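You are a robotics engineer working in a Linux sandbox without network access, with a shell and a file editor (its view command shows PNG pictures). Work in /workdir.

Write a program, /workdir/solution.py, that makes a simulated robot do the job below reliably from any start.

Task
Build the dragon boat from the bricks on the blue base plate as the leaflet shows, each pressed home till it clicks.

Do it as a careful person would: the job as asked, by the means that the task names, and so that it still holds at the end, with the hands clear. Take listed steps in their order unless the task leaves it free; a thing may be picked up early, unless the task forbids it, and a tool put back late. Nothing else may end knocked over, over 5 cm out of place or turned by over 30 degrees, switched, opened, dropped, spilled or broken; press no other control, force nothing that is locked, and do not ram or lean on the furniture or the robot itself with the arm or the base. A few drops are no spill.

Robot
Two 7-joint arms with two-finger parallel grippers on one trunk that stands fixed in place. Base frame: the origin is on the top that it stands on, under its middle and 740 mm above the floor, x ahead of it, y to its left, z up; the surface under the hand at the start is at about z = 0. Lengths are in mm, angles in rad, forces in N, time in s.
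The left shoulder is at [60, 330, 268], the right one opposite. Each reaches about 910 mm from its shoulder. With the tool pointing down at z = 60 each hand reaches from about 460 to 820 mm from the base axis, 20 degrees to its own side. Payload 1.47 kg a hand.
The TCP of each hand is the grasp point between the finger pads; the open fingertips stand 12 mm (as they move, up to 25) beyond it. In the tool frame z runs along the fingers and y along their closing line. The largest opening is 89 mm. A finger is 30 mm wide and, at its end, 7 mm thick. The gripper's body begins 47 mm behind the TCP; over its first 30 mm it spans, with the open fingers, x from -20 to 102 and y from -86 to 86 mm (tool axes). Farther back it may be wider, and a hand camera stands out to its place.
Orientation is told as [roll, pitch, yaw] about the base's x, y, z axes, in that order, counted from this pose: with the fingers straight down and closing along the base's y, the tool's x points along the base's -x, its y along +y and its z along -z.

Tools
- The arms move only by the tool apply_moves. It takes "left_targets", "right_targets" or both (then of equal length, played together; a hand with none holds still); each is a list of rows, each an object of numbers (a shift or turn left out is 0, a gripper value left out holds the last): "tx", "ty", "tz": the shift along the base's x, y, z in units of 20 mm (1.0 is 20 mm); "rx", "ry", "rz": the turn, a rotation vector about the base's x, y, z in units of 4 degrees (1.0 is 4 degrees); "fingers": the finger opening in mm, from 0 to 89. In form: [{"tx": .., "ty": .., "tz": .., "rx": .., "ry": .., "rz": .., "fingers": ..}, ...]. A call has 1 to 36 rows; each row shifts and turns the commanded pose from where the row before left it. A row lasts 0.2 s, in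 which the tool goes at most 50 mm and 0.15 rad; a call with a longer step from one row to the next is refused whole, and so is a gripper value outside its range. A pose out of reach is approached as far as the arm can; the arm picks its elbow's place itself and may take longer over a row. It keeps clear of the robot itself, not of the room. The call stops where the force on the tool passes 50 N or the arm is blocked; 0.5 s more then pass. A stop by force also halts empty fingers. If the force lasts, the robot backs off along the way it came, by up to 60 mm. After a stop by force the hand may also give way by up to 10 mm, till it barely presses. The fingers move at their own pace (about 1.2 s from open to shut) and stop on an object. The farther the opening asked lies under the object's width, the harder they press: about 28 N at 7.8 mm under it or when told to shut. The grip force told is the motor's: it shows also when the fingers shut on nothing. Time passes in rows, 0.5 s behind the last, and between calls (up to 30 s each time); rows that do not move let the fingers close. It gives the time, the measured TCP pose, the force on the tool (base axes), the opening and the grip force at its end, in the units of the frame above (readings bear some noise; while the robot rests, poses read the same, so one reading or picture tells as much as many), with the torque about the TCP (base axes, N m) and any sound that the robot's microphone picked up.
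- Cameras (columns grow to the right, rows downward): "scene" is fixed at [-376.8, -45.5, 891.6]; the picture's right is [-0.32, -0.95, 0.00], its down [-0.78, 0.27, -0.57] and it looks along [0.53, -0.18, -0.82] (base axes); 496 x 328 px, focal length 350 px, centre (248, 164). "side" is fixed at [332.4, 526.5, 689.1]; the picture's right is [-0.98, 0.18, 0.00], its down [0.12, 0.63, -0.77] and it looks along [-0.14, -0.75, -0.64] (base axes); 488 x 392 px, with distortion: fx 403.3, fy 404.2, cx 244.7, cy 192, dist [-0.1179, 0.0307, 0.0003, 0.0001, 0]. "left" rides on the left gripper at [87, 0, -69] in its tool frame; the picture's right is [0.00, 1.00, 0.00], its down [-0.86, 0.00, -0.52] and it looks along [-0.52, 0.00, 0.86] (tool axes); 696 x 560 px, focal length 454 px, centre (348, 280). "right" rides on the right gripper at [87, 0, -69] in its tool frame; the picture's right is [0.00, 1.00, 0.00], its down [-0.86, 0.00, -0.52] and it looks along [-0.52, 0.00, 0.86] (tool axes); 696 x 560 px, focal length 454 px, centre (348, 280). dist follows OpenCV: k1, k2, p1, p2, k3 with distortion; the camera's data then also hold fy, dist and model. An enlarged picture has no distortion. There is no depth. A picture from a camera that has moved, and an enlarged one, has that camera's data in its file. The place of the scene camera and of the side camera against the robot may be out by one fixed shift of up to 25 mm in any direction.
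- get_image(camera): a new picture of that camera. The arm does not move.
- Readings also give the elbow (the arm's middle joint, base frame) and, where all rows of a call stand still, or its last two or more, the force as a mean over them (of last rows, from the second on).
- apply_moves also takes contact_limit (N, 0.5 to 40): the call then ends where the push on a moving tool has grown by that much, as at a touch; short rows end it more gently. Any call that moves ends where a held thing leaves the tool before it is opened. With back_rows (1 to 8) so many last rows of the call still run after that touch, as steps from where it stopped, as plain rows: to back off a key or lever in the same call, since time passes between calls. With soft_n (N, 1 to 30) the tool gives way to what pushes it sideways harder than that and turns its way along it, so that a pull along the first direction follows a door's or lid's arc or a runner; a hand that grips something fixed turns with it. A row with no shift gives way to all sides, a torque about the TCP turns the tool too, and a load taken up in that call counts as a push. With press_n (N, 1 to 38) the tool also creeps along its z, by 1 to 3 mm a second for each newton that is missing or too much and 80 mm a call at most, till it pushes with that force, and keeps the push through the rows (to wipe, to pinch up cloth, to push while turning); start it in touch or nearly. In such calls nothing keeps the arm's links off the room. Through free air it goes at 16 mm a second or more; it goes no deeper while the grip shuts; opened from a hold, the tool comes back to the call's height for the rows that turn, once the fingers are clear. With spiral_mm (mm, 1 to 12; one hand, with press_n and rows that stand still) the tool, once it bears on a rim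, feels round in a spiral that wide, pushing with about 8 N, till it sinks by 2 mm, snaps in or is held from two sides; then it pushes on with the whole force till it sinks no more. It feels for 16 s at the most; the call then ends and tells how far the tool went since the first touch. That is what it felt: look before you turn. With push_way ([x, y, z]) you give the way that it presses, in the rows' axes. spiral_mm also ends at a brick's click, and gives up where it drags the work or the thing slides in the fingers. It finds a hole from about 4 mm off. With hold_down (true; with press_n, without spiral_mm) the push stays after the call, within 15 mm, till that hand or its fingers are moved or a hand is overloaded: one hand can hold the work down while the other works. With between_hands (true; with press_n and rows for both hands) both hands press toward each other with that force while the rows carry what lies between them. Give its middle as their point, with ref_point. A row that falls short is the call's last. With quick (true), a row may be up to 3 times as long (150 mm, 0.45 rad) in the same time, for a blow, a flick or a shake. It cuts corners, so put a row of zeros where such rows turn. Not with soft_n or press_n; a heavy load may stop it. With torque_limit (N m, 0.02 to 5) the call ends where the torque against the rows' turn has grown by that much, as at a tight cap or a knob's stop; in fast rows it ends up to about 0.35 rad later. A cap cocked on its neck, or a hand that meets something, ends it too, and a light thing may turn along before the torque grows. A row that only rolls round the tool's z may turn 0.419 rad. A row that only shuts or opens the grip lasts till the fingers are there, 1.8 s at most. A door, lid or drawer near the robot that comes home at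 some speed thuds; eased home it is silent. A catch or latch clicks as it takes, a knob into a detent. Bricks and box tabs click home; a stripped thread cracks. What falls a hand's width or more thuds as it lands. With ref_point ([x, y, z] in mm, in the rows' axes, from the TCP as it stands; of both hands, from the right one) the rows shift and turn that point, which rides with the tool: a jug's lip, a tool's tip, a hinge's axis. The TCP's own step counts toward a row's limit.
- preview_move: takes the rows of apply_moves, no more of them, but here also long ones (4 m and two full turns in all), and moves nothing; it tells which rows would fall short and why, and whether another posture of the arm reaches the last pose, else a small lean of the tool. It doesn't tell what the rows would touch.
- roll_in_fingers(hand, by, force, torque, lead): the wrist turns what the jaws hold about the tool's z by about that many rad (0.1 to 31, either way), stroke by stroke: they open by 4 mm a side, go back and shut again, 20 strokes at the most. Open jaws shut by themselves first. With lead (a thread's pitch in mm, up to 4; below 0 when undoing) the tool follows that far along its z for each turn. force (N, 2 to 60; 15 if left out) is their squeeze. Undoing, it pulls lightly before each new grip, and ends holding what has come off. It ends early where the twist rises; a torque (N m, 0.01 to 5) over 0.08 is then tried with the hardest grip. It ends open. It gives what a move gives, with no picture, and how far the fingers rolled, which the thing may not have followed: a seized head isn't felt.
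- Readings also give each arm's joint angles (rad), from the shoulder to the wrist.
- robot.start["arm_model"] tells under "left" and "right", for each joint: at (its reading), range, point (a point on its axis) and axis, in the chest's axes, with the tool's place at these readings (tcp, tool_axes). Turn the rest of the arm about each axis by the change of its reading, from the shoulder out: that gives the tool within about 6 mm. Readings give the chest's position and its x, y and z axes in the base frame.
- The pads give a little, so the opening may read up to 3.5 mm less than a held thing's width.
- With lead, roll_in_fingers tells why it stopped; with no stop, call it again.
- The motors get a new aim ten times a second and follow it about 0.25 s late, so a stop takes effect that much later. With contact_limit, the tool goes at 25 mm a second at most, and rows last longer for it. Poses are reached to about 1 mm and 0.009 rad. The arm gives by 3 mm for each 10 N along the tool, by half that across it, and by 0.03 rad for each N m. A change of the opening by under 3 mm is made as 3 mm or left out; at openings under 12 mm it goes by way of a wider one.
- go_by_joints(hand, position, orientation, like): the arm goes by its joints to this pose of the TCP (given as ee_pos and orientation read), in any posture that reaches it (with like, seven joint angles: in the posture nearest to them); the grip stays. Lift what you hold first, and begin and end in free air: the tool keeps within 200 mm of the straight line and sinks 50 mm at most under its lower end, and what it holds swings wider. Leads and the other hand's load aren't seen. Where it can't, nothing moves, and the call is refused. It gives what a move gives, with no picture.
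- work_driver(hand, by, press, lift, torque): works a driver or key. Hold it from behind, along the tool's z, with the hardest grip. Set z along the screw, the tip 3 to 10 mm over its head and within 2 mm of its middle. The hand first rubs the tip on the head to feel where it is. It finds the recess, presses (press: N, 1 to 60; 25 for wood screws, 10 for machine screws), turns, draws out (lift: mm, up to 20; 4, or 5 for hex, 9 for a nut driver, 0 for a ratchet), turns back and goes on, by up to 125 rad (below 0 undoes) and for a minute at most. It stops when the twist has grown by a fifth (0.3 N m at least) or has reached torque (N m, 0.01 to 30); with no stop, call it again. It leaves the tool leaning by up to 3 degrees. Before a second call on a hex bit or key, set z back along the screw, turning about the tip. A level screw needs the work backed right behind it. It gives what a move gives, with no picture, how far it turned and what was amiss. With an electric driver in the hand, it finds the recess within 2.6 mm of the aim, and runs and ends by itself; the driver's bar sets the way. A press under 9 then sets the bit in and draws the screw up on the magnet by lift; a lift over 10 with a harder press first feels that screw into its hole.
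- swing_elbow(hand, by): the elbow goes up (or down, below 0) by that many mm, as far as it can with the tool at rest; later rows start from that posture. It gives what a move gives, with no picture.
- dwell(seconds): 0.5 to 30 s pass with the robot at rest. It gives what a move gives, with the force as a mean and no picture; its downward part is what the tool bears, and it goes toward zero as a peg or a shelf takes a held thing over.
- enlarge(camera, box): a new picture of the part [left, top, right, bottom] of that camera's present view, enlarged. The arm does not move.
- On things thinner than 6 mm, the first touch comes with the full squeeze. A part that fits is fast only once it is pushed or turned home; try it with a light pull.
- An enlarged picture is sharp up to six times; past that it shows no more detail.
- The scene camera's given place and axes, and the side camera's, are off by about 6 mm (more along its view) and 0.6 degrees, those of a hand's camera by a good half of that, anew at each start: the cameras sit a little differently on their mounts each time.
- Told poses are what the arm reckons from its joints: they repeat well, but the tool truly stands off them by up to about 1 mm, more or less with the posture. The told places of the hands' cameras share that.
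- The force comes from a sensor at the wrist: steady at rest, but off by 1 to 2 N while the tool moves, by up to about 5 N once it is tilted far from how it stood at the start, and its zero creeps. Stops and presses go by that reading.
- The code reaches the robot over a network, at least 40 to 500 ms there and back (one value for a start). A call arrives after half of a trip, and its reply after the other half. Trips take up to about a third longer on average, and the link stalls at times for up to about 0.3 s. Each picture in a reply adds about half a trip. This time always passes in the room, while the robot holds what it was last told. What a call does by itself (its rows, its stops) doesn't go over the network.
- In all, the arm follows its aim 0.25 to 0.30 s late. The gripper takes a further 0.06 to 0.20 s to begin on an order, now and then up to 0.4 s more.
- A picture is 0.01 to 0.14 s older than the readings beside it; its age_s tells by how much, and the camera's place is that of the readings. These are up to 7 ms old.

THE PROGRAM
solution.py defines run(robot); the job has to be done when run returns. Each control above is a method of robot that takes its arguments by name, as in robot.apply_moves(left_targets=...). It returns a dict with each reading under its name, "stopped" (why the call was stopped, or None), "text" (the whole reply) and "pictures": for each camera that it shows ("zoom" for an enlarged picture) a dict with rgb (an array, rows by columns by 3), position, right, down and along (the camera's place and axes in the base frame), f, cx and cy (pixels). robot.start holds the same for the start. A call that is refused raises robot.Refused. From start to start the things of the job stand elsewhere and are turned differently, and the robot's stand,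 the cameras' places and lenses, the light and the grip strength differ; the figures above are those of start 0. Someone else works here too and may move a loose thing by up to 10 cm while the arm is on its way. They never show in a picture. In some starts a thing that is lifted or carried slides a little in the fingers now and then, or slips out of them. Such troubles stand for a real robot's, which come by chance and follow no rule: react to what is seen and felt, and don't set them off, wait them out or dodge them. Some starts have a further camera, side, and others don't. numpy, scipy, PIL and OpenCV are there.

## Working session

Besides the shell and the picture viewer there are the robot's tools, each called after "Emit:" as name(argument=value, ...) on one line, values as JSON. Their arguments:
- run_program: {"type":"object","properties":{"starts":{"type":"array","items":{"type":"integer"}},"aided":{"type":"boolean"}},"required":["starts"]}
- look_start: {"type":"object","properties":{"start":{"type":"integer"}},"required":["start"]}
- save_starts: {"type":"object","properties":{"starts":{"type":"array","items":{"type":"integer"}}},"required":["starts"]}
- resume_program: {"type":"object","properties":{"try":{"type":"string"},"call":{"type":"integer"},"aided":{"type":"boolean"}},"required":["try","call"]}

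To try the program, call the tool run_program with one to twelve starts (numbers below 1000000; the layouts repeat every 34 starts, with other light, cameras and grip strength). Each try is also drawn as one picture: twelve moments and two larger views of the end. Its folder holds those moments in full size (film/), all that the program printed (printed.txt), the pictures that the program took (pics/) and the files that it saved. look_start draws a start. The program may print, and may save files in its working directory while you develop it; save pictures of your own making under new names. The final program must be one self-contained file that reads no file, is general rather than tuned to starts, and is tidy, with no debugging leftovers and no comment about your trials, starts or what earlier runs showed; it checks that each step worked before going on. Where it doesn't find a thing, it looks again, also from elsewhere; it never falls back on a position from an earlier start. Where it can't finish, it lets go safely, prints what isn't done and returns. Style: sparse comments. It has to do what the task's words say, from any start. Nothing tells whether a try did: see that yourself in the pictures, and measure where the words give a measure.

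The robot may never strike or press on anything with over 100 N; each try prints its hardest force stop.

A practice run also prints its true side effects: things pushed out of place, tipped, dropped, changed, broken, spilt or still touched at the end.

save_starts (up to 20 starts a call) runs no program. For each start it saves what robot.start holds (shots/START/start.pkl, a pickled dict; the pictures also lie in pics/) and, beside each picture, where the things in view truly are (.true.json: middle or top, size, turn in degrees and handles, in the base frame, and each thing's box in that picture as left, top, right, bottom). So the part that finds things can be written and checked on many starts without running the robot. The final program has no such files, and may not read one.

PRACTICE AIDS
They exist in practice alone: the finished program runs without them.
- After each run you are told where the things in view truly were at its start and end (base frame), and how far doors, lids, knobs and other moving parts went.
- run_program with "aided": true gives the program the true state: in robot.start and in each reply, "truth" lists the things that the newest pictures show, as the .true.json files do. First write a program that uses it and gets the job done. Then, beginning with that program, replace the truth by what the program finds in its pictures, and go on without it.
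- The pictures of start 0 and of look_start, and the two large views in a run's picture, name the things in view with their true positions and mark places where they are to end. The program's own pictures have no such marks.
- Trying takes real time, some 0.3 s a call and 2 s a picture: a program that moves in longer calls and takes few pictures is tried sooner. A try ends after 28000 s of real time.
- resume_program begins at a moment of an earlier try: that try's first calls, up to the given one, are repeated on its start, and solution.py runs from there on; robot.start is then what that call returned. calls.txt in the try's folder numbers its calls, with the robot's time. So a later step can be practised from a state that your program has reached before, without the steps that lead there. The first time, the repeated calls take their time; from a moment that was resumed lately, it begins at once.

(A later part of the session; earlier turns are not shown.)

```bash
cd /workdir && cat src/a_base.py src/b_shapes.py src/c_view.py src/d_chain.py
```

```text
"""Build the brick dragon boat on the blue base plate."""
from collections import Counter
from contextlib import suppress

import cv2
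import numpy as np
from scipy.spatial import ConvexHull
from scipy.spatial.transform import Rotation

PITCH, TALL, PLATE_TALL = 16.0, 19.2, 6.4
STUD_TALL, STUD_R, BORE_R = 4.2, 4.65, 2.95
PLAY, BEVEL, LIP, WALL = 0.1, 0.15, 7.05, 2.8
DOWN = np.diag([-1.0, 1.0, -1.0])
X, Y, Z = np.eye(3)


class Trouble(Exception):
    """A step did not work out."""


class Blocked(Trouble):
    """The arm could not go where it was sent."""


class Refusal(Blocked):
    """The robot would not begin a move."""


def turn(vector):
    return Rotation.from_rotvec(vector).as_matrix()


def turn_of(matrix):
    return Rotation.from_matrix(matrix[:3, :3]).as_rotvec()


def pose(position=(0, 0, 0), axes=None):
    result = np.eye(4)
    result[:3, 3] = position
    if axes is not None:
        result[:3, :3] = axes
    return result


def flat(x, y, z=0.0, yaw=0.0):
    return pose((x, y, z), turn(Z * yaw))


def inverse(t):
    return pose(-t[:3, :3].T @ t[:3, 3], t[:3, :3].T)


def carry(t, points):
    return np.asarray(points) @ t[:3, :3].T + t[:3, 3]


def shifted(t, by):
    return pose(t[:3, 3] + by, t[:3, :3])


def yaw_of(t):
    return np.arctan2(t[1, 0], t[0, 0])


def tilt_of(t):
    return np.arccos(np.clip(t[2, 2], -1, 1))


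def norm(v):
    return np.linalg.norm(v, axis=-1)


def unit(v):
    return v / np.maximum(norm(v), 1e-9)[..., None]


def wrap(angle, period=2 * np.pi):
    return (angle + period / 2) % period - period / 2


def grid(*axes):
    return np.stack(np.meshgrid(*axes, indexing="ij"), -1).reshape(-1, len(axes))


def span(half, step):
    return np.arange(-round(half / step), round(half / step) + 1) * float(step)


def circle(count):
    angles = (np.arange(count) + 0.5) * 2 * np.pi / count
    return np.c_[np.cos(angles), np.sin(angles), 0 * angles]


class Shape:
    """A convex body with studs; the origin is the middle of its underside."""

    def __init__(self, colour, nx, ny, form="box", tall=TALL):
        self.colour, self.form, self.tall = colour, form, tall
        self.half = np.array([nx, ny]) * PITCH / 2 - PLAY
        self.symmetry = 1 if form == "slope" else 4 if nx == ny else 2
        a, b = self.half
        if form == "round":
            rim = circle(40) * a
            self.corners = np.r_[rim, rim + Z * tall]
        else:
            side = [(-a, 0), (a, 0), (-a, tall)]
            side += [(0, tall), (a, LIP)] if form == "slope" else [(a, tall)]
            self.corners = np.array([(x, y, z) for x, z in side for y in (-b, b)], float)
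        self.cells = grid(np.arange(nx) - (nx - 1) / 2, np.arange(ny) - (ny - 1) / 2, [0]) * PITCH
        self.studs = self.cells[:ny if form == "slope" else None] + Z * (tall + STUD_TALL)
        self.outline = np.r_[self.corners, (self.studs[:, None] + circle(8) * STUD_R).reshape(-1, 3)]
        self.middle = Z * tall / 2
        hull = ConvexHull(self.corners)
        self.planes = np.unique(hull.equations.round(5), axis=0)
        self._sample_edges(hull)

    def _sample_edges(self, hull):
        """Each sample: point, tangent, the normals of its two faces, and its bright side if known."""
        rows = []
        for i, (face, beside) in enumerate(zip(hull.simplices, hull.neighbors)):
            for k, j in enumerate(beside):
                n1, n2 = hull.equations[i, :3], hull.equations[j, :3]
                if j < i or n1 @ n2 > 0.9999:
                    continue
                start, end = self.corners[np.delete(face, k)] - (n1 + n2) * BEVEL * (1 - n1 @ n2)
                count = max(1, int(norm(end - start) / 2))
                rows += [(start + (end - start) * (s + 0.5) / count, unit(end - start), n1, n2, 0 * Z)
                         for s in range(count)]
        for stud in self.studs:
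            for out in circle(12 if len(self.studs) > 20 else 24):
                along = np.cross(Z, out)
                rows += [(stud + out * STUD_R, along, Z, Z, -out), (stud + out * BORE_R, along, Z, Z, out)]
        self.samples = np.array(rows)
        self.tumbled = np.r_[self.samples[norm(self.samples[:, 4]) == 0], self._hidden_edges()]

    def _hidden_edges(self):
        """What shows of a brick that is not upright: its studs from the side, and the rim of its hollow."""
        rows, outs = [], circle(16)
        for stud in self.studs:
            for out, following in zip(outs, np.roll(outs, 1, 0)):
                along = np.cross(Z, out)
                rows += [(stud + out * STUD_R, along, Z, out, 0 * Z), (stud + out * BORE_R, along, Z, Z, 0 * Z)]
                rows += [(stud + unit(out + following) * STUD_R - Z * z, Z, out, following, 0 * Z) for z in (1, 3)]
        for point, along, first, second, _ in self.samples:
            inner = point - (first + second + Z) * WALL
            if min(first[2], second[2]) < -0.99 and (np.abs(inner[:2]) < self.half - WALL + 0.1).all():
                rows.append((inner, along, -Z, -Z, 0 * Z))
        return rows

    def holds(self, points):
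        return (points @ self.planes[:, :3].T + self.planes[:, 3]).max(1) < 0

    def hides(self, points, eye, margin):
        """Which points (own frame) lie behind the body or a stud, seen from eye."""
        hidden = ray_hits(self.planes, points, eye, margin)
        top = self.studs[0, 2]
        if eye[2] > top:
            for level in (top, top - STUD_TALL / 2):
                share = (level - points[:, 2]) / np.maximum(eye[2] - points[:, 2], 1e-6)
                at = (points + (eye - points) * share[:, None])[:, :2]
                first, last = self.studs[0, :2], self.studs[-1, :2]
                nearest = np.clip(first + np.round((at - first) / PITCH) * PITCH, first, last)
                hidden |= (points[:, 2] < level - 0.5) & (norm(at - nearest) < STUD_R + 0.6)
        return hidden


def ray_hits(planes, points, eye, margin=0.0):
    """Which lines from points to eye pass through the convex solid, grown by margin."""
    start = points @ planes[:, :3].T + planes[:, 3] - margin
    rate = planes[:, :3] @ eye + planes[:, 3] - margin - start
    rate = np.where(np.abs(rate) < 1e-9, 1e-9, rate)
    cross = -start / rate
    enter = np.where(rate < 0, cross, 0).max(1).clip(0)
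    leave = np.where(rate > 0, cross, 1).min(1).clip(None, 1)
    return enter < leave


def box_planes(low, high):
    return np.c_[np.r_[np.eye(3), -np.eye(3)], np.r_[-np.array(high, float), low]]


PLATE = Shape("blue", 12, 6, tall=PLATE_TALL)
SHAPES = {
    "red two-by-four": Shape("red", 4, 2),
    "red two-by-three": Shape("red", 3, 2),
    "yellow round": Shape("yellow", 2, 2, "round"),
    "brown one-by-six": Shape("brown", 6, 1),
    "green slope": Shape("green", 2, 2, "slope"),
    "green two-by-two": Shape("green", 2, 2),
    "green two-by-three": Shape("green", 3, 2),
    "orange slope": Shape("orange", 2, 2, "slope"),
    "white round": Shape("white", 1, 1, "round"),
}


SIDES = np.r_[circle(8) @ turn(Z * np.pi / 8), [Z, -Z]]


def tip_reach(opening):
    """How far the fingertips stand beyond the TCP."""
    return np.sqrt(55.0 ** 2 - (opening / 2 - 9) ** 2) - 30.0


def finger_solids(opening):
    """Boxes in the tool frame that cover what the fingers hide from the hand's camera."""
    inner, tip = opening / 2, tip_reach(opening)
    boxes = [((-16, inner, -60), (16, inner + 8, tip + 0.5)), ((-16, inner + 5, -60), (16, inner + 15, tip - 13)),
             ((-16, inner + 5, -60), (16, inner + 40, tip - 34))]
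    mirrored = [((lo[0], -hi[1], lo[2]), (hi[0], -lo[1], hi[2])) for lo, hi in boxes]
    return [box_planes(lo, hi) for lo, hi in boxes + mirrored]


class View:
    """A picture with its camera's pose, the hand that took it, and the blocks that screen parts of it."""

    def __init__(self, picture, camera, tool, opening):
        self.rgb, self.camera, self.tool, self.opening = picture["rgb"], camera, tool, opening
        self.f, self.centre = picture["f"], np.array([picture["cx"], picture["cy"]]) - 0.5
        self.size = np.array(self.rgb.shape[1::-1])
        self.eye = camera[:3, 3]
        self.screens, self._tones, self._clear = [], {}, {}

    def tones(self, blur):
        if blur not in self._tones:
            self._tones[blur] = cv2.GaussianBlur(self.rgb.astype(np.float32), (0, 0), blur)
        return self._tones[blur]

    def local(self, points):
        return (points - self.eye) @ self.camera[:3, :3]

    def project(self, points):
        local = self.local(np.asarray(points, float))
        return local[..., :2] / np.maximum(local[..., 2:], 1e-3) * self.f + self.centre

    def scale(self, point):
        """Pixels for each millimetre at a point."""
        return self.f / max(self.local(point)[2], 1.0)

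    def on_level(self, pixels, z):
        flat_rays = (np.asarray(pixels, float) - self.centre) / self.f
        rays = flat_rays @ self.camera[:3, :2].T + self.camera[:3, 2]
        return self.eye + rays * (z - self.eye[2]) / np.minimum(rays[..., 2:], -1e-3)

    def shows(self, points, border=4, margin=0.0):
        """Which points are inside the picture, and behind neither a finger nor a screen."""
        pixels = self.project(points)
        seen = ((pixels > border) & (pixels < self.size - 1 - border)).all(1) & (self.local(points)[:, 2] > 20)
        solids = [(self.tool, planes, 0.3 + margin / 6) for planes in finger_solids(self.opening)]
        for frame, half, radius in self.screens:
            planes = np.c_[SIDES, -np.abs(SIDES) @ half - radius * norm(SIDES[:, :2])]
            solids.append((frame, planes, margin))
        for frame, planes, grown in solids:
            back = inverse(frame)
            seen[seen] = ~ray_hits(planes, carry(back, points[seen]), carry(back, self.eye), grown)
        return seen

    def clear(self, level=5):
        """Which pixels look down to a level unscreened."""
        if level not in self._clear:
            rows, columns = (np.arange(2, length, 4) for length in self.size[::-1])
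            seen = self.shows(self.on_level(grid(rows, columns)[:, ::-1], level), 0, 5).reshape(len(rows), -1)
            self._clear[level] = cv2.resize(seen.astype(np.uint8), self.size, interpolation=cv2.INTER_NEAREST) > 0
        return self._clear[level]


def sample(image, pixels):
    pixels = np.ascontiguousarray(pixels, np.float32)
    return cv2.remap(image, pixels, None, cv2.INTER_LINEAR, borderMode=cv2.BORDER_REPLICATE)


LUMA = np.array([0.35, 0.45, 0.2], np.float32)


def visible_edges(view, parts, frame, others=(), near=None):
    """Edge samples of parts [(shape, pose in frame)] that the view shows: point, tangent, bright side."""
    placed = [(shape, frame @ at) for shape, at in parts]
    found = []
    for index, (shape, at) in enumerate(placed):
        rows = (shape.samples if at[2, 2] > 0.9 else shape.tumbled) @ at[:3, :3].T
        points = rows[:, 0] + at[:3, 3]
        sight = unit(view.eye - points)
        facing = np.einsum("nkj,nj->nk", rows[:, 2:4], sight)
        smooth = np.abs((rows[:, 2] * rows[:, 3]).sum(1) - 0.95) < 0.049
        keep = np.where(smooth, facing.prod(1) < 0, facing.max(1) > 0.2) & view.shows(points)
        if near is not None:
            keep &= norm(points - near[0]) < near[1]
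        points, rows = points[keep], rows[keep]
        for k, (other, where) in enumerate(placed + list(others)):
            back = inverse(where)
            seen = ~other.hides(carry(back, points), carry(back, view.eye), -0.45 if k == index else 0.5)
            points, rows = points[seen], rows[seen]
        found.append(np.stack([points, rows[:, 1], rows[:, 4] * (shape.colour != "white")], 1))
    return np.concatenate(found)


def edge_normals(view, edges):
    """Pixels of the samples, and picture normals that point to the bright side where it is known."""
    pixels = view.project(edges[:, 0])
    along = unit(view.project(edges[:, 0] + 0.05 * edges[:, 1]) - pixels)
    normals = along[:, ::-1] * [1, -1]
    bright = ((view.project(edges[:, 0] + 0.05 * edges[:, 2]) - pixels) * normals).sum(1)
    return pixels, normals * np.where(bright < 0, -1, 1)[:, None], norm(edges[:, 2]) > 0


def edge_strength(view, pixels, normals, ring, blur, one_level=False):
    """Step in tone across each sample; pixels and normals are (samples, trials, 2)."""
    tones, reach = view.tones(blur), max(0.8, blur)
    ahead, behind = sample(tones, pixels + normals * reach), sample(tones, pixels - normals * reach)
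    level = (ahead + behind) @ LUMA / 2 + 25
    step = np.where(ring[:, None], (ahead - behind) @ LUMA, np.sqrt((ahead - behind) ** 2 @ LUMA))
    return step / (level.mean(1, keepdims=True) if one_level else level)


def sweep(view, parts, frame, moves, others=(), near=None, blur_mm=0.5):
    """The best of frame @ move over all moves, with its edge score."""
    edges = visible_edges(view, parts, frame, others, near)
    if len(edges) < 12:
        return frame, -1.0
    edges = edges[::len(edges) // 500 + 1]
    _, normals, ring = edge_normals(view, edges)
    blur = round(float(np.clip(blur_mm * view.scale(edges[:, 0].mean(0)), 0.7, 5)), 1)
    local = carry(inverse(frame), edges[:, 0])
    scores = []
    for first in range(0, len(moves), 1000):
        trials = frame @ moves[first:first + 1000]
        pixels = view.project((trials[:, :3, :3] @ local.T + trials[:, :3, 3:]).transpose(2, 0, 1))
        strength = edge_strength(view, pixels, normals[:, None], ring, blur)
        scores.append(np.tanh(strength / 0.15).mean(0))
    scores = np.concatenate(scores)
    return frame @ moves[scores.argmax()], float(scores.max())


def moves_of(shifts=((0, 0, 0),), turns=((0, 0, 0),), about=(0, 0, 0)):
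    """All pairs of a shift and a turn about a point, as poses."""
    shifts, axes = np.asarray(shifts, float), Rotation.from_rotvec(np.asarray(turns, float)).as_matrix()
    result = np.tile(np.eye(4), (len(shifts), len(axes), 1, 1))
    result[:, :, :3, :3] = axes
    result[:, :, :3, 3] = shifts[:, None] + about - axes @ np.asarray(about, float)
    return result.reshape(-1, 4, 4)


def find_edges(view, edges, reach):
    """For each sample: picture normal, distance to the edge along it, and a weight."""
    pixels, normals, ring = edge_normals(view, edges)
    offsets = span(reach, 0.5)
    trials = pixels[:, None] + normals[:, None] * offsets[:, None]
    strength = edge_strength(view, trials, normals[:, None], ring, 0.7, one_level=True)
    peak = (strength[:, 1:-1] >= strength[:, :-2]) & (strength[:, 1:-1] > strength[:, 2:])
    best = (strength[:, 1:-1] * peak * np.exp(-0.8 * (offsets[1:-1] / reach) ** 2)).argmax(1)
    rows = np.arange(len(edges))
    before, top, after = (strength[rows, best + k] for k in range(3))
    between = (after - before) / np.maximum(4 * top - 2 * before - 2 * after, 1e-6)
    weight = np.clip((top - 0.015) / 0.08, 0, 1) * peak[rows, best]
    return normals, offsets[best + 1] + 0.5 * np.clip(between, -0.5, 0.5), weight


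def pixel_rates(view, points, normals):
    """How fast each pixel moves along its normal as its point moves."""
    local = view.local(points)
    rates = np.c_[normals, -(normals * local[:, :2]).sum(1) / local[:, 2]] * (view.f / local[:, 2:])
    return rates @ view.camera[:3, :3].T


def refine(view, parts, frame, slack, others=(), near=None, prior=None, reaches=(1.2, 0.8, 0.6, 0.5, 0.5)):
    """Fit frame to the picture's edges; slack is the trust in prior, along and about its own axes.

    Gives the frame, the share of edges that agree, and their number.
    """
    prior = frame if prior is None else prior
    stiffness = np.diag(1 / np.asarray(slack, float) ** 2)
    agree = np.zeros(0)
    for reach_mm in reaches:
        edges = visible_edges(view, parts, frame, others, near)
        if len(edges) < 12:
            return frame, 0.0, len(edges)
        reach = max(2.0, reach_mm * view.scale(edges[:, 0].mean(0)))
        normals, misses, weight = find_edges(view, edges, reach)
        rates = pixel_rates(view, edges[:, 0], normals)
        arms = edges[:, 0] - frame[:3, 3]
        jacobian = np.c_[rates @ prior[:3, :3], np.cross(arms, rates) @ prior[:3, :3]]
        drift = np.r_[frame[:3, 3] - prior[:3, 3], turn_of(frame @ inverse(prior))].reshape(2, 3) @ prior[:3, :3]
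        step = np.zeros(6)
        for width in (0.6, 0.4, 0.3, 0.25):
            robust = weight / (1 + ((misses - jacobian @ step) / (width * reach)) ** 2) ** 2
            weighted = jacobian.T * robust
            step = np.linalg.solve(weighted @ jacobian + stiffness, weighted @ misses - stiffness @ drift.ravel())
        frame = pose(frame[:3, 3] + prior[:3, :3] @ step[:3], turn(prior[:3, :3] @ step[3:]) @ frame[:3, :3])
        agree = (weight > 0.2) & (np.abs(misses - jacobian @ step) < max(0.8, 0.35 * reach))
    return frame, float(agree.mean()), len(agree)




class Chain:
    """The kinematics of one arm, for many postures at once."""

    def __init__(self, model, chest):
        self.at = np.array(model["at"], float)
        self.low, self.high = np.array(model["range"], float).T
        self.points = carry(chest, model["point"])
        self.axes = unit(np.array(model["axis"], float) @ chest[:3, :3].T)
        self.tool = chest @ pose(model["tcp"], Rotation.from_matrix(np.array(model["tool_axes"]).T).as_matrix())
        self.shoulder = self.points[0]
        self.cross = np.array([np.cross(axis, np.eye(3)).T for axis in self.axes])

    def links(self, postures):
        """How each link has moved from where the model tells it: (postures, 7, 4, 4)."""
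        angles = (postures - self.at)[..., None, None]
        axes = np.eye(3) + np.sin(angles) * self.cross + (1 - np.cos(angles)) * (self.cross @ self.cross)
        result = np.tile(np.eye(4), (len(postures), 7, 1, 1))
        result[..., :3, :3] = axes
        result[..., :3, 3] = self.points - (axes @ self.points[..., None])[..., 0]
        for joint in range(1, 7):
            result[:, joint] = result[:, joint - 1] @ result[:, joint]
        return result

    def tools(self, postures):
        return self.links(postures)[:, 6] @ self.tool

    def solve(self, goals, seeds, rounds=22):
        """Postures near the seeds that bring the tool to the goals, and which of them do."""
        postures = np.array(seeds, float)
        free = self.high - self.low > 6
        for left in range(rounds, -1, -1):
            links = self.links(postures)
            tools = links[:, 6] @ self.tool
            spins = Rotation.from_matrix(goals[:, :3, :3] @ tools[:, :3, :3].transpose(0, 2, 1)).as_rotvec()
            errors = np.c_[(goals - tools)[:, :3, 3] / 300, spins]
            if not left or norm(errors).max() < 1e-3:
                break
            axes = (links[..., :3, :3] @ self.axes[..., None])[..., 0]
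            points = (links[..., :3, :3] @ self.points[..., None])[..., 0] + links[..., :3, 3]
            rates = np.concatenate([np.cross(axes, tools[:, None, :3, 3] - points) / 300, axes], 2)
            pull = np.linalg.solve(rates.transpose(0, 2, 1) @ rates + 2e-3 * np.eye(6), errors[..., None])
            steps = (rates @ pull)[..., 0]
            postures += steps / np.maximum(1, np.abs(steps).max(1, keepdims=True) / 0.5)
            postures = np.where(free, postures, postures.clip(self.low + 0.05, self.high - 0.05))
        inside = ((postures > self.low + 0.04) & (postures < self.high - 0.04)).all(1)
        return postures, (norm(errors) < 4e-3) & inside

    def reach(self, goals, twists=(0, -0.6, 0.6)):
        """For each goal and each twist of the elbow: a posture, and whether it gets there."""
        goals = np.repeat(goals, len(twists), 0)
        wrists = goals[:, :3, 3] - 250 * goals[:, :3, 2] - self.shoulder
        bend = np.clip((700 - norm(wrists)) / 500, 0, 1)
        seeds = np.zeros((len(goals), 7))
        seeds[:, 2] = np.resize(twists, len(goals))
        seeds[:, 0] = np.arctan2(wrists[:, 1], wrists[:, 0]) * self.axes[0, 2] - seeds[:, 2]
        seeds[:, 1], seeds[:, 3], seeds[:, 5] = 0.9 - 1.2 * bend, 1.1 + 1.6 * bend, 1.1
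        between = self.tools(seeds)[:, :3, :3].transpose(0, 2, 1) @ goals[:, :3, :3]
        seeds[:, 6] = np.arctan2(between[:, 1, 0], between[:, 0, 0]) * np.sign(self.axes[6] @ self.tool[:3, 2])
        postures, _ = self.solve(goals, seeds)
        postures[:, ::2] = wrap(postures[:, ::2])
        postures, good = self.solve(goals, postures, 0)
        return postures.reshape(-1, len(twists), 7), good.reshape(-1, len(twists))
```

```bash
cd /workdir && cat src/e_room.py src/f_mount.py src/g_arm.py
```

```text
def block(frame, low, high, radius=0.0):
    """An obstacle: a box whose outline is grown by radius round its z."""
    low, high = np.array(low, float), np.array(high, float)
    return frame @ pose((low + high) / 2), (high - low) / 2, radius


def rod(start, end, radius, cap=0.7):
    along = unit(np.subtract(end, start))
    side = unit(np.cross(along, X if abs(along[0]) < 0.9 else Y))
    frame = pose(start, np.c_[side, np.cross(along, side), along])
    return block(frame, -Z * radius * cap, Z * (norm(np.subtract(end, start)) + radius * cap), radius)


def part_blocks(shape, at, exact=False):
    """A brick as obstacles: one hull, or its body and each stud."""
    half, radius = (np.zeros(2), shape.half[0]) if shape.form == "round" else (shape.half, 0.0)
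    blocks = [block(at, np.r_[-half, 0], np.r_[half, shape.tall + (0 if exact else STUD_TALL)], radius)]
    return blocks + [block(at, stud - Z * STUD_TALL, stud, STUD_R) for stud in shape.studs if exact]


def gaps(spheres, blocks, most=60.0):
    """For each set of spheres (sets, spheres, 4): the gap to the nearest obstacle."""
    flat_spheres = spheres.reshape(-1, 4).astype(np.float32)
    result = np.full(len(flat_spheres), most, np.float32)
    lows, highs = (flat_spheres[:, :3].T + sign * (flat_spheres[:, 3] + most) for sign in (-1, 1))
    for frame, half, radius in blocks:
        extent = np.abs(frame[:3, :3]) @ (half + [radius, radius, 0])
        near = (lows < (frame[:3, 3] + extent)[:, None]) & (highs > (frame[:3, 3] - extent)[:, None])
        near = np.flatnonzero(near[0] & near[1] & near[2])
        if len(near):
            out = np.abs((flat_spheres[near, :3] - frame[:3, 3]) @ frame[:3, :3]) - half
            across = norm(out[:, :2].clip(0)) + out[:, :2].max(1).clip(None, 0) - radius
            gap = np.hypot(across.clip(0), out[:, 2].clip(0)) + np.maximum(across, out[:, 2]).clip(None, 0)
            result[near] = np.minimum(result[near], gap - flat_spheres[near, 3])
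    return result.reshape(spheres.shape[:2]).min(1)


def dots(points):
    """Points as sets of one sphere each, of no size."""
    return np.c_[points, np.zeros(len(points))][:, None]


def beads(start, end, radius):
    """Spheres (x, y, z, radius) that fill a rod."""
    count = int(np.ceil(norm(np.subtract(end, start)) / radius * 1.2)) + 1
    return np.linspace(np.r_[start, radius], np.r_[end, radius], count)


def link_rods(chain):
    """The arm's links as rods: the link, both ends and the radius. The two arms are mirror images."""
    shoulder, _, upper, elbow, wrist, _, flange = chain.points
    axes = chain.axes * -np.sign(shoulder[1])
    forearm = axes[4] * np.sign(axes[4] @ (wrist - elbow))
    knee = wrist - forearm * (forearm @ (wrist - elbow))
    crown = flange - chain.tool[:3, 2] * 97
    middle = shoulder + 0.45 * (upper - shoulder)
    return [
        (1, shoulder, shoulder + 85 * axes[1], 50),
        (1, shoulder + 85 * axes[1], middle + 75 * axes[1], 50),
        (2, middle, upper, 48),
        (2, elbow, elbow - 60 * axes[3], 52),
        (3, elbow - 60 * axes[3], knee + 70 * forearm - 45 * axes[3], 48),
        (4, knee + 55 * forearm, wrist - 110 * forearm, 50),
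        (4, wrist - 110 * forearm - 12 * axes[5], wrist - 38 * axes[5], 48),
        (5, wrist + 15 * axes[5], crown, 46),
        (5, crown, flange, 43),
    ]


def hand_spheres(opening):
    """Spheres round the fingers, the gripper's body and the camera, in the tool frame."""
    inner, tip = opening / 2, tip_reach(opening)
    fingers = [(x, inner + 3.3, tip - z, 4.2) for x in (-11.8, -4, 4, 11.8) for z in (4.2, 11)]
    fingers += [(x, inner + 6, tip - z, 8.5) for x in (-7.5, 7.5) for z in (21, 32)]
    half = np.r_[fingers, beads((0, inner + 12, tip - 46), (0, 40 + 0.68 * inner, tip - 70), 16),
                 [(0, 32, -68, 23), (12, 20, -88, 32), (-8, 20, -88, 32), (0, 16, -122, 40)]]
    extras = [(0, 0, -68, 23), (92, 0, -78, 23), (-42, 0, -100, 24)]
    return np.r_[half, half * [1, -1, 1, 1], extras, beads((72, 0, -98), (45, 0, -118), 12)]


def carry_spheres(frames, spheres):
    """Spheres moved by frames (sets, 1 or spheres, 4, 4)."""
    middles = (frames[..., :3, :3] @ spheres[:, :3, None])[..., 0] + frames[..., :3, 3]
    return np.concatenate([middles, np.broadcast_to(spheres[:, 3:], middles.shape[:2] + (1,))], 2)


HOME = np.eye(4)
MAST = [block(HOME, (0, 0, 0), (0, 0, 45), 51), block(HOME, (0, 0, 0), (0, 0, 80), 42),
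        block(HOME, (-115, -34, 75), (78, 34, 118)), rod((0, 0, 105), (-135, -28, 700), 25, 0),
        block(HOME, (-215, -120, 640), (-45, 80, 900))]
TABLE = block(HOME, (-2000, -2000, -200), (2000, 2000, 0))


OWN_MARGIN, OTHER_MARGIN = 30.0, 55.0


def stand_blocks(shoulder, margin=0.0):
    """An arm's column with its foot and plug."""
    foot = flat(*shoulder[:2])
    return [block(foot, (0, 0, 0), (0, 0, 300 + margin), 52 + margin), block(foot, (0, 0, 0), (0, 0, 12), 65),
            block(foot, (-92, -32, 0), (0, 32, 55))]
def finger_edges(opening):
    """Samples of the fingers' outline in the tool frame: point, tangent, bright side."""
    tip, inner = tip_reach(opening), opening / 2
    rows = []
    for side in (1, -1):
        rows += [((16, side * (inner + 6.7), tip - z), Z, side * Y) for z in np.linspace(4, 11, 8)]
        rows += [((16, side * (inner + y), tip - 3.0), Y, Z) for y in np.linspace(3.2, 6, 8)]
        rows += [((x, side * inner, tip - 1.5), X, -side * Y) for x in np.linspace(-10, 10, 8)]
        rows += [((-14.75, side * inner, tip - z), Z, -side * Y) for z in np.linspace(5, 22, 8)]
    return np.array(rows, float)


def fit_mount(shots, mount):
    """The camera's pose in the tool frame, from pictures of the fingers, and how well it fits."""
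    def views_from(camera):
        return [View(picture, camera, np.eye(4), opening) for picture, opening in shots]

    outlines = [finger_edges(opening) for _, opening in shots]
    shifts = grid(span(12, 0.6), span(12, 0.6), span(12, 1.5)) @ mount[:3, :3].T
    scores = 0
    for view, edges in zip(views_from(mount), outlines):
        _, normals, ring = edge_normals(view, edges)
        pixels = view.project(edges[:, :1] - shifts)
        scores = scores + np.tanh(edge_strength(view, pixels, normals[:, None], ring, 2.0) / 0.5).mean(0)
    fitted = shifted(mount, shifts[scores.argmax()])
    stiffness = np.diag(1 / np.array([6, 6, 6, 0.002, 0.002, 0.002]) ** 2)
    for reach in (6, 4, 3, 2, 2):
        jacobian, misses, weight = [], [], []
        for view, edges in zip(views_from(fitted), outlines):
            normals, miss, trust = find_edges(view, edges, reach)
            rates = pixel_rates(view, edges[:, 0], normals)
            jacobian.append(-np.c_[rates, np.cross(edges[:, 0] - view.eye, rates)])
            misses.append(miss)
            weight.append(trust)
        jacobian, misses, weight = map(np.concatenate, (jacobian, misses, weight))
        weighted = jacobian.T * weight / (1 + (2 * misses / reach) ** 2)
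        drift = np.r_[fitted[:3, 3] - mount[:3, 3], turn_of(fitted @ inverse(mount))]
        step = np.linalg.solve(weighted @ jacobian + stiffness, weighted @ misses - stiffness @ drift)
        fitted = pose(fitted[:3, 3] + step[:3], turn(step[3:]) @ fitted[:3, :3])
    return fitted, float(((weight > 0.3) & (np.abs(misses) < 1.2)).mean())


def camera_of(picture):
    axes = np.c_[picture["right"], picture["down"], picture["along"]]
    return pose(picture["position"], Rotation.from_matrix(axes).as_matrix())


SWING = np.array([12, 12, 8, 10, 4, 4, 2])


class Arm:
    """One arm with its gripper and camera; both arms share the readings and the count of sounds."""

    def __init__(self, robot, side, readings, heard):
        self.robot, self.side, self.readings, self.heard = robot, side, readings, heard
        chest = pose(readings["chest position"], np.array(readings["chest axes"]).T)
        self.chain = Chain(readings["arm_model"][side], chest)
        self.rods = link_rods(self.chain)
        strings = [beads(*ends) for _, *ends in self.rods]
        self.spheres = np.concatenate(strings)
        self.riders = np.repeat([link for link, *_ in self.rods], [len(string) for string in strings])
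        self.rest = np.array([0.2 * np.sign(self.chain.shoulder[1] * self.chain.axes[0, 2]), -0.2, 0, 0.9, 0, 2.0, 0])
        self.aim = self.tool
        self.blank = readings["pictures"][side]
        self.mount = self.told_mount = inverse(self.tool) @ camera_of(self.blank)
        self.load = self.held = self.width = self.table = None

    def read(self, name):
        return np.array(self.readings[f"{self.side}_{name}"], float)

    @property
    def tool(self):
        return pose(self.read("ee_pos"), Rotation.from_euler("xyz", self.read("orientation")).as_matrix() @ DOWN)

    @property
    def offset(self):
        return self.tool[:3, 3] - self.aim[:3, 3]

    @property
    def opening(self):
        return float(self.read("opening"))

    @property
    def joints(self):
        return self.read("joint angles")

    def call(self, name, **arguments):
        try:
            reply = getattr(self.robot, name)(**arguments)
        except self.robot.Refused as refusal:
            self.aim = self.tool
            raise Refusal(f"the robot refused a move: {refusal}") from None
        self.readings.update({key: value for key, value in reply.items() if key != "pictures"})
        watch(self, name, reply)
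        for line in reply["text"].split("\n"):
            if line.startswith("heard"):
                self.heard.update({sound: line.count(sound) for sound in ("click", "pop")})
        if self.load is not None and self.opening < self.width - 4.5:
            load, self.load, self.aim = self.load, None, self.tool
            self.call("dwell", seconds=1.5)
            if self.opening < 5:
                raise Trouble("the brick slipped out of the fingers")
            self.load, self.width = load, self.opening + 2
            raise Trouble("the brick shifted in the fingers")
        return reply

    def play(self, rows, **options):
        """Tells whether the rows ran to their end."""
        for first in range(0, len(rows), 36):
            if self.call("apply_moves", **{f"{self.side}_targets": rows[first:first + 36]}, **options)["stopped"]:
                self.aim = self.tool
                return False
        return True

    def rows(self, goals, step):
        found = []
        for goal in goals:
            shift, spin = goal[:3, 3] - self.aim[:3, 3], turn_of(goal @ inverse(self.aim))
            count = int(max(1, np.ceil(norm(shift) / step), np.ceil(norm(spin) / 0.12)))
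            values = np.r_[shift / 20, np.degrees(spin) / 4] / count
            found += [dict(zip(("tx", "ty", "tz", "rx", "ry", "rz"), values.tolist())) for _ in range(count)]
            self.aim = goal
        return found

    def move(self, *goals, step=25.0):
        """Go straight through poses of the tool, in free air."""
        far = norm(goals[-1][:3, 3] - self.aim[:3, 3]) > 2
        if not self.play(self.rows(goals, step)) or norm(self.offset) > 8:
            self.aim = self.tool
            raise Blocked("the hand did not get there")
        self.aim = shifted(self.aim, 0.4 * far * self.offset)

    def feel(self, goal, limit, step=8.0):
        """Go toward a pose; tells whether the hand got there without a touch."""
        return self.play(self.rows([goal], step), contact_limit=limit)

    def shift(self, by):
        self.move(shifted(self.aim, by))

    def nudge(self, goal):
        """A small move against something; gives the force on the tool."""
        if not self.play(self.rows([goal], 1.5)):
            raise Blocked("the hand was stopped")
        return self.read("ft_force")

    def sink(self, by, aside=0.0):
        return self.nudge(shifted(self.aim, aside - Z * by))

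    def weigh(self):
        self.call("dwell", seconds=1.5)
        return self.read("mean force")

    def grip(self, opening):
        self.play([{"fingers": float(np.clip(opening, 0, 89))}, {}])

    def release(self, opening):
        self.load = None
        self.grip(opening)

    def look(self, around=None):
        """A picture from the hand; with points given, enlarged to hold them."""
        if around is None:
            picture = self.call("get_image", camera=self.side)["pictures"][self.side]
        else:
            plain = self.view_from(self.tool)
            pixels = plain.project(around).clip(0, plain.size)
            half = np.minimum(np.maximum(np.ptp(pixels, axis=0), plain.size / 6), plain.size) / 2
            middle = np.clip((pixels.min(0) + pixels.max(0)) / 2, half, plain.size - half)
            box = np.r_[middle - half, middle + half].astype(int).tolist()
            picture = self.call("enlarge", camera=self.side, box=box)["pictures"]["zoom"]
        return View(picture, self.tool @ self.mount, self.tool, self.opening)

    def view_from(self, tool, opening=None):
        """The geometry of a picture that would be taken at a pose of the tool."""
        return View(self.blank, tool @ self.mount, tool, self.opening if opening is None else opening)

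    def calibrate(self):
        """Find how the camera truly sits, from the look of the fingers."""
        shots = []
        for opening in (45, 89):
            self.grip(opening)
            shots.append((self.call("get_image", camera=self.side)["pictures"][self.side], self.opening))
        fitted, agreement = fit_mount(shots, self.told_mount)
        if agreement > 0.7:
            self.mount = fitted
        return agreement > 0.7

    def blocks(self, posture, margin=OTHER_MARGIN):
        """The arm in a posture, as obstacles from the shoulder to the hand."""
        links = self.chain.links(posture[None])[0]
        tool = links[6] @ self.chain.tool
        rods = [rod(*carry(links[link], ends), radius + margin, 0.8) for link, *ends, radius in self.rods]
        return rods + [block(tool, (-40, -60, -165), (90, 60, 30 + margin), 25 + margin)]

    def lookouts(self):
        """Postures in which the camera looks down from high up."""
        swing, lift, bend, pitch = grid(span(2.8, 0.35), [-0.7, -0.3, 0.1, 0.45], [1.0, 1.35, 1.7], [0.15, 0.55, 0.95]).T
        still = 0 * swing
        postures = np.c_[swing, lift, still, bend, still, np.pi - pitch - lift - bend, still]
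        heights = (self.chain.tools(postures) @ self.mount)[:, 2, 3]
        inside = ((postures > self.chain.low + 0.06) & (postures < self.chain.high - 0.06)).all(1)
        return postures[inside & (heights > 570) & (heights < 800)]

    def clearance(self, postures, blocks, opening, loaded=False):
        """For each posture: the gap from the arm to the obstacles and to itself."""
        links = self.chain.links(postures)
        hand = hand_spheres(opening)
        if loaded and self.load is not None:
            cells = self.load.shape.cells + self.load.shape.middle
            hand = np.r_[hand, np.c_[carry(self.held, cells), np.full(len(cells), 11.5)]]
        spheres = np.concatenate([carry_spheres(links[:, self.riders], self.spheres),
                                  carry_spheres(links[:, 6:] @ self.chain.tool, hand)], 1)
        riders = np.r_[self.riders, np.full(len(hand), 6)]
        upper, outer = spheres[:, riders < 3][:, :-4], spheres[:, riders > 4]
        outer = outer[:, outer[0, :, 3] > 20]
        own = norm(upper[:, :, None, :3] - outer[:, None, :, :3]) - upper[:, :, None, 3] - outer[:, None, :, 3]
        stand = gaps(spheres[:, riders > 5], stand_blocks(self.chain.shoulder, OWN_MARGIN))
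        stand = np.minimum(stand, gaps(spheres[:, riders > 3], stand_blocks(self.chain.shoulder)))
        low = gaps(spheres[:, :len(self.riders)], [TABLE])
        return np.minimum.reduce([gaps(spheres, blocks), stand, low, own.min((1, 2)) + 8])

    def route(self, goal, blocks):
        """Postures through which the arm gets to the goal with room to spare, or None."""
        def room(postures):
            return self.clearance(postures, blocks + [TABLE], self.opening, loaded=True)

        def toward(first, last):
            """How far the arm gets on the line between two postures."""
            line = np.linspace(first, last, int(np.abs((last - first) * SWING).sum()) + 3)
            wanted = np.minimum(20, (least + 2 * norm((line[:, None] - ends) * SWING)).min(1))
            blocked = np.flatnonzero(room(line) < wanted)
            return (line[max(0, blocked[0] - 2)], False) if len(blocked) else (last, True)

        def grow(tree, target):
            nearest = min(tree, key=lambda path: norm((path[-1] - target) * SWING))
            reached, arrived = toward(nearest[-1], target)
            tree.append(nearest + [reached])
            return tree[-1], arrived

        ends = np.array([self.joints, goal])
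        least = room(ends) - 2
        trees, random = [[[ends[0]]], [[ends[1]]]], np.random.default_rng(0)
        for count in range(1200):
            near, far = trees[count % 2], trees[1 - count % 2]
            target = near[0][0]
            if count:
                target = target + random.uniform(-0.5, 1) * (far[0][0] - target)
                target += random.normal(0, 1, 7) * [1, 1, 0.7, 1, 0.4, 0.8, 1.5] * min(1.0, 0.2 + count / 100)
            if count > 30 and count % 4 < 2:
                target = near[0][0] + random.choice([0, 0, random.random()]) * (far[0][0] - near[0][0])
                lift, bend, pitch = random.uniform([-1.3, 0.6, -0.6], [0.1, 3.0, 0.5])
                target[1:6] = lift, 0, bend, 0, np.pi - lift - bend - pitch
            out, _ = grow(near, target.clip(self.chain.low + 0.05, self.chain.high - 0.05))
            back, arrived = grow(far, out[-1])
            if arrived:
                path, short = (out + back[::-1])[::1 - 2 * (count % 2)], [ends[0]]
                while path:
                    last = next((k for k in range(len(path) - 1, 0, -1) if toward(short[-1], path[k])[1]), 0)
                    short, path = short + [path[last]], path[last + 1:]
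                return short[1:]
        return None

    def travel(self, goal, blocks):
        """Go by the joints to a posture."""
        route = self.route(goal, blocks)
        if route is None:
            raise Blocked("there is no free way for the arm")
        last = self.joints
        for via in route:
            stops = np.linspace(last, via, int(np.abs(via - last)[:6].max() / 0.9) + 2)
            for first, last in zip(stops, stops[1:]):
                self.swing(first, last)

    def swing(self, first, last):
        """One piece of a route; where the robot refuses it, it is tried in halves."""
        tool = self.chain.tools(last[None])[0]
        angles = Rotation.from_matrix(tool[:3, :3] @ DOWN).as_euler("xyz")
        try:
            reply = self.call("go_by_joints", hand=self.side, position=tool[:3, 3].tolist(),
                              orientation=angles.tolist(), like=last.tolist())
        except Refusal as refusal:
            note("REFUSED", refusal, self.joints, first, last, self.tool[:3, 3], tool[:3, 3])
            if np.abs(last - first).max() < 0.2:
                raise
            self.swing(first, (first + last) / 2)
            return self.swing((first + last) / 2, last)
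        self.aim = self.tool if reply["stopped"] else tool
        if reply["stopped"]:
            raise Blocked(f"the arm was stopped on its way: {reply['stopped']}")

    def approaches(self, tools, blocks, opening, back, slack, twists=(0, -0.6, 0.6)):
        """For each pose of the tool: the cost of coming in along the fingers, and the posture to begin in."""
        postures, good = self.chain.reach(tools, twists)
        postures, good = postures.reshape(-1, 7), good.ravel()
        goals = np.repeat(tools, len(twists), 0)
        gap, margin = np.full(len(goals), 60.0), np.full(len(goals), 1.0)
        for distance in (0, 0.15 * back, 0.5 * back, back):
            live = np.flatnonzero(good)
            if not len(live):
                break
            postures[live], good[live] = self.chain.solve(goals[live] @ pose(-Z * distance), postures[live])
            gap[live] = np.minimum(gap[live], self.clearance(postures[live], blocks, opening))
            limits = np.minimum(postures[live] - self.chain.low, self.chain.high - postures[live])
            margin[live] = np.minimum(margin[live], np.minimum(limits.min(1), postures[live, 3] - 0.45))
            good &= (gap > 0.3 - slack) & (margin > 0.06 - 0.02 * slack)
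        cost = 3 * np.exp(-gap.clip(0) / 8) + 3 * np.exp(-margin.clip(0) / 0.12) + 0.4 * np.abs(postures[:, 2])
        cost += 3 * (np.abs(postures[:, 0] + postures[:, 2]) - 1.6).clip(0)
        cost = np.where(good, cost, np.inf).reshape(len(tools), -1)
        best = cost.argmin(1) + np.arange(len(tools)) * len(twists)
        return cost.min(1), postures[best]
```

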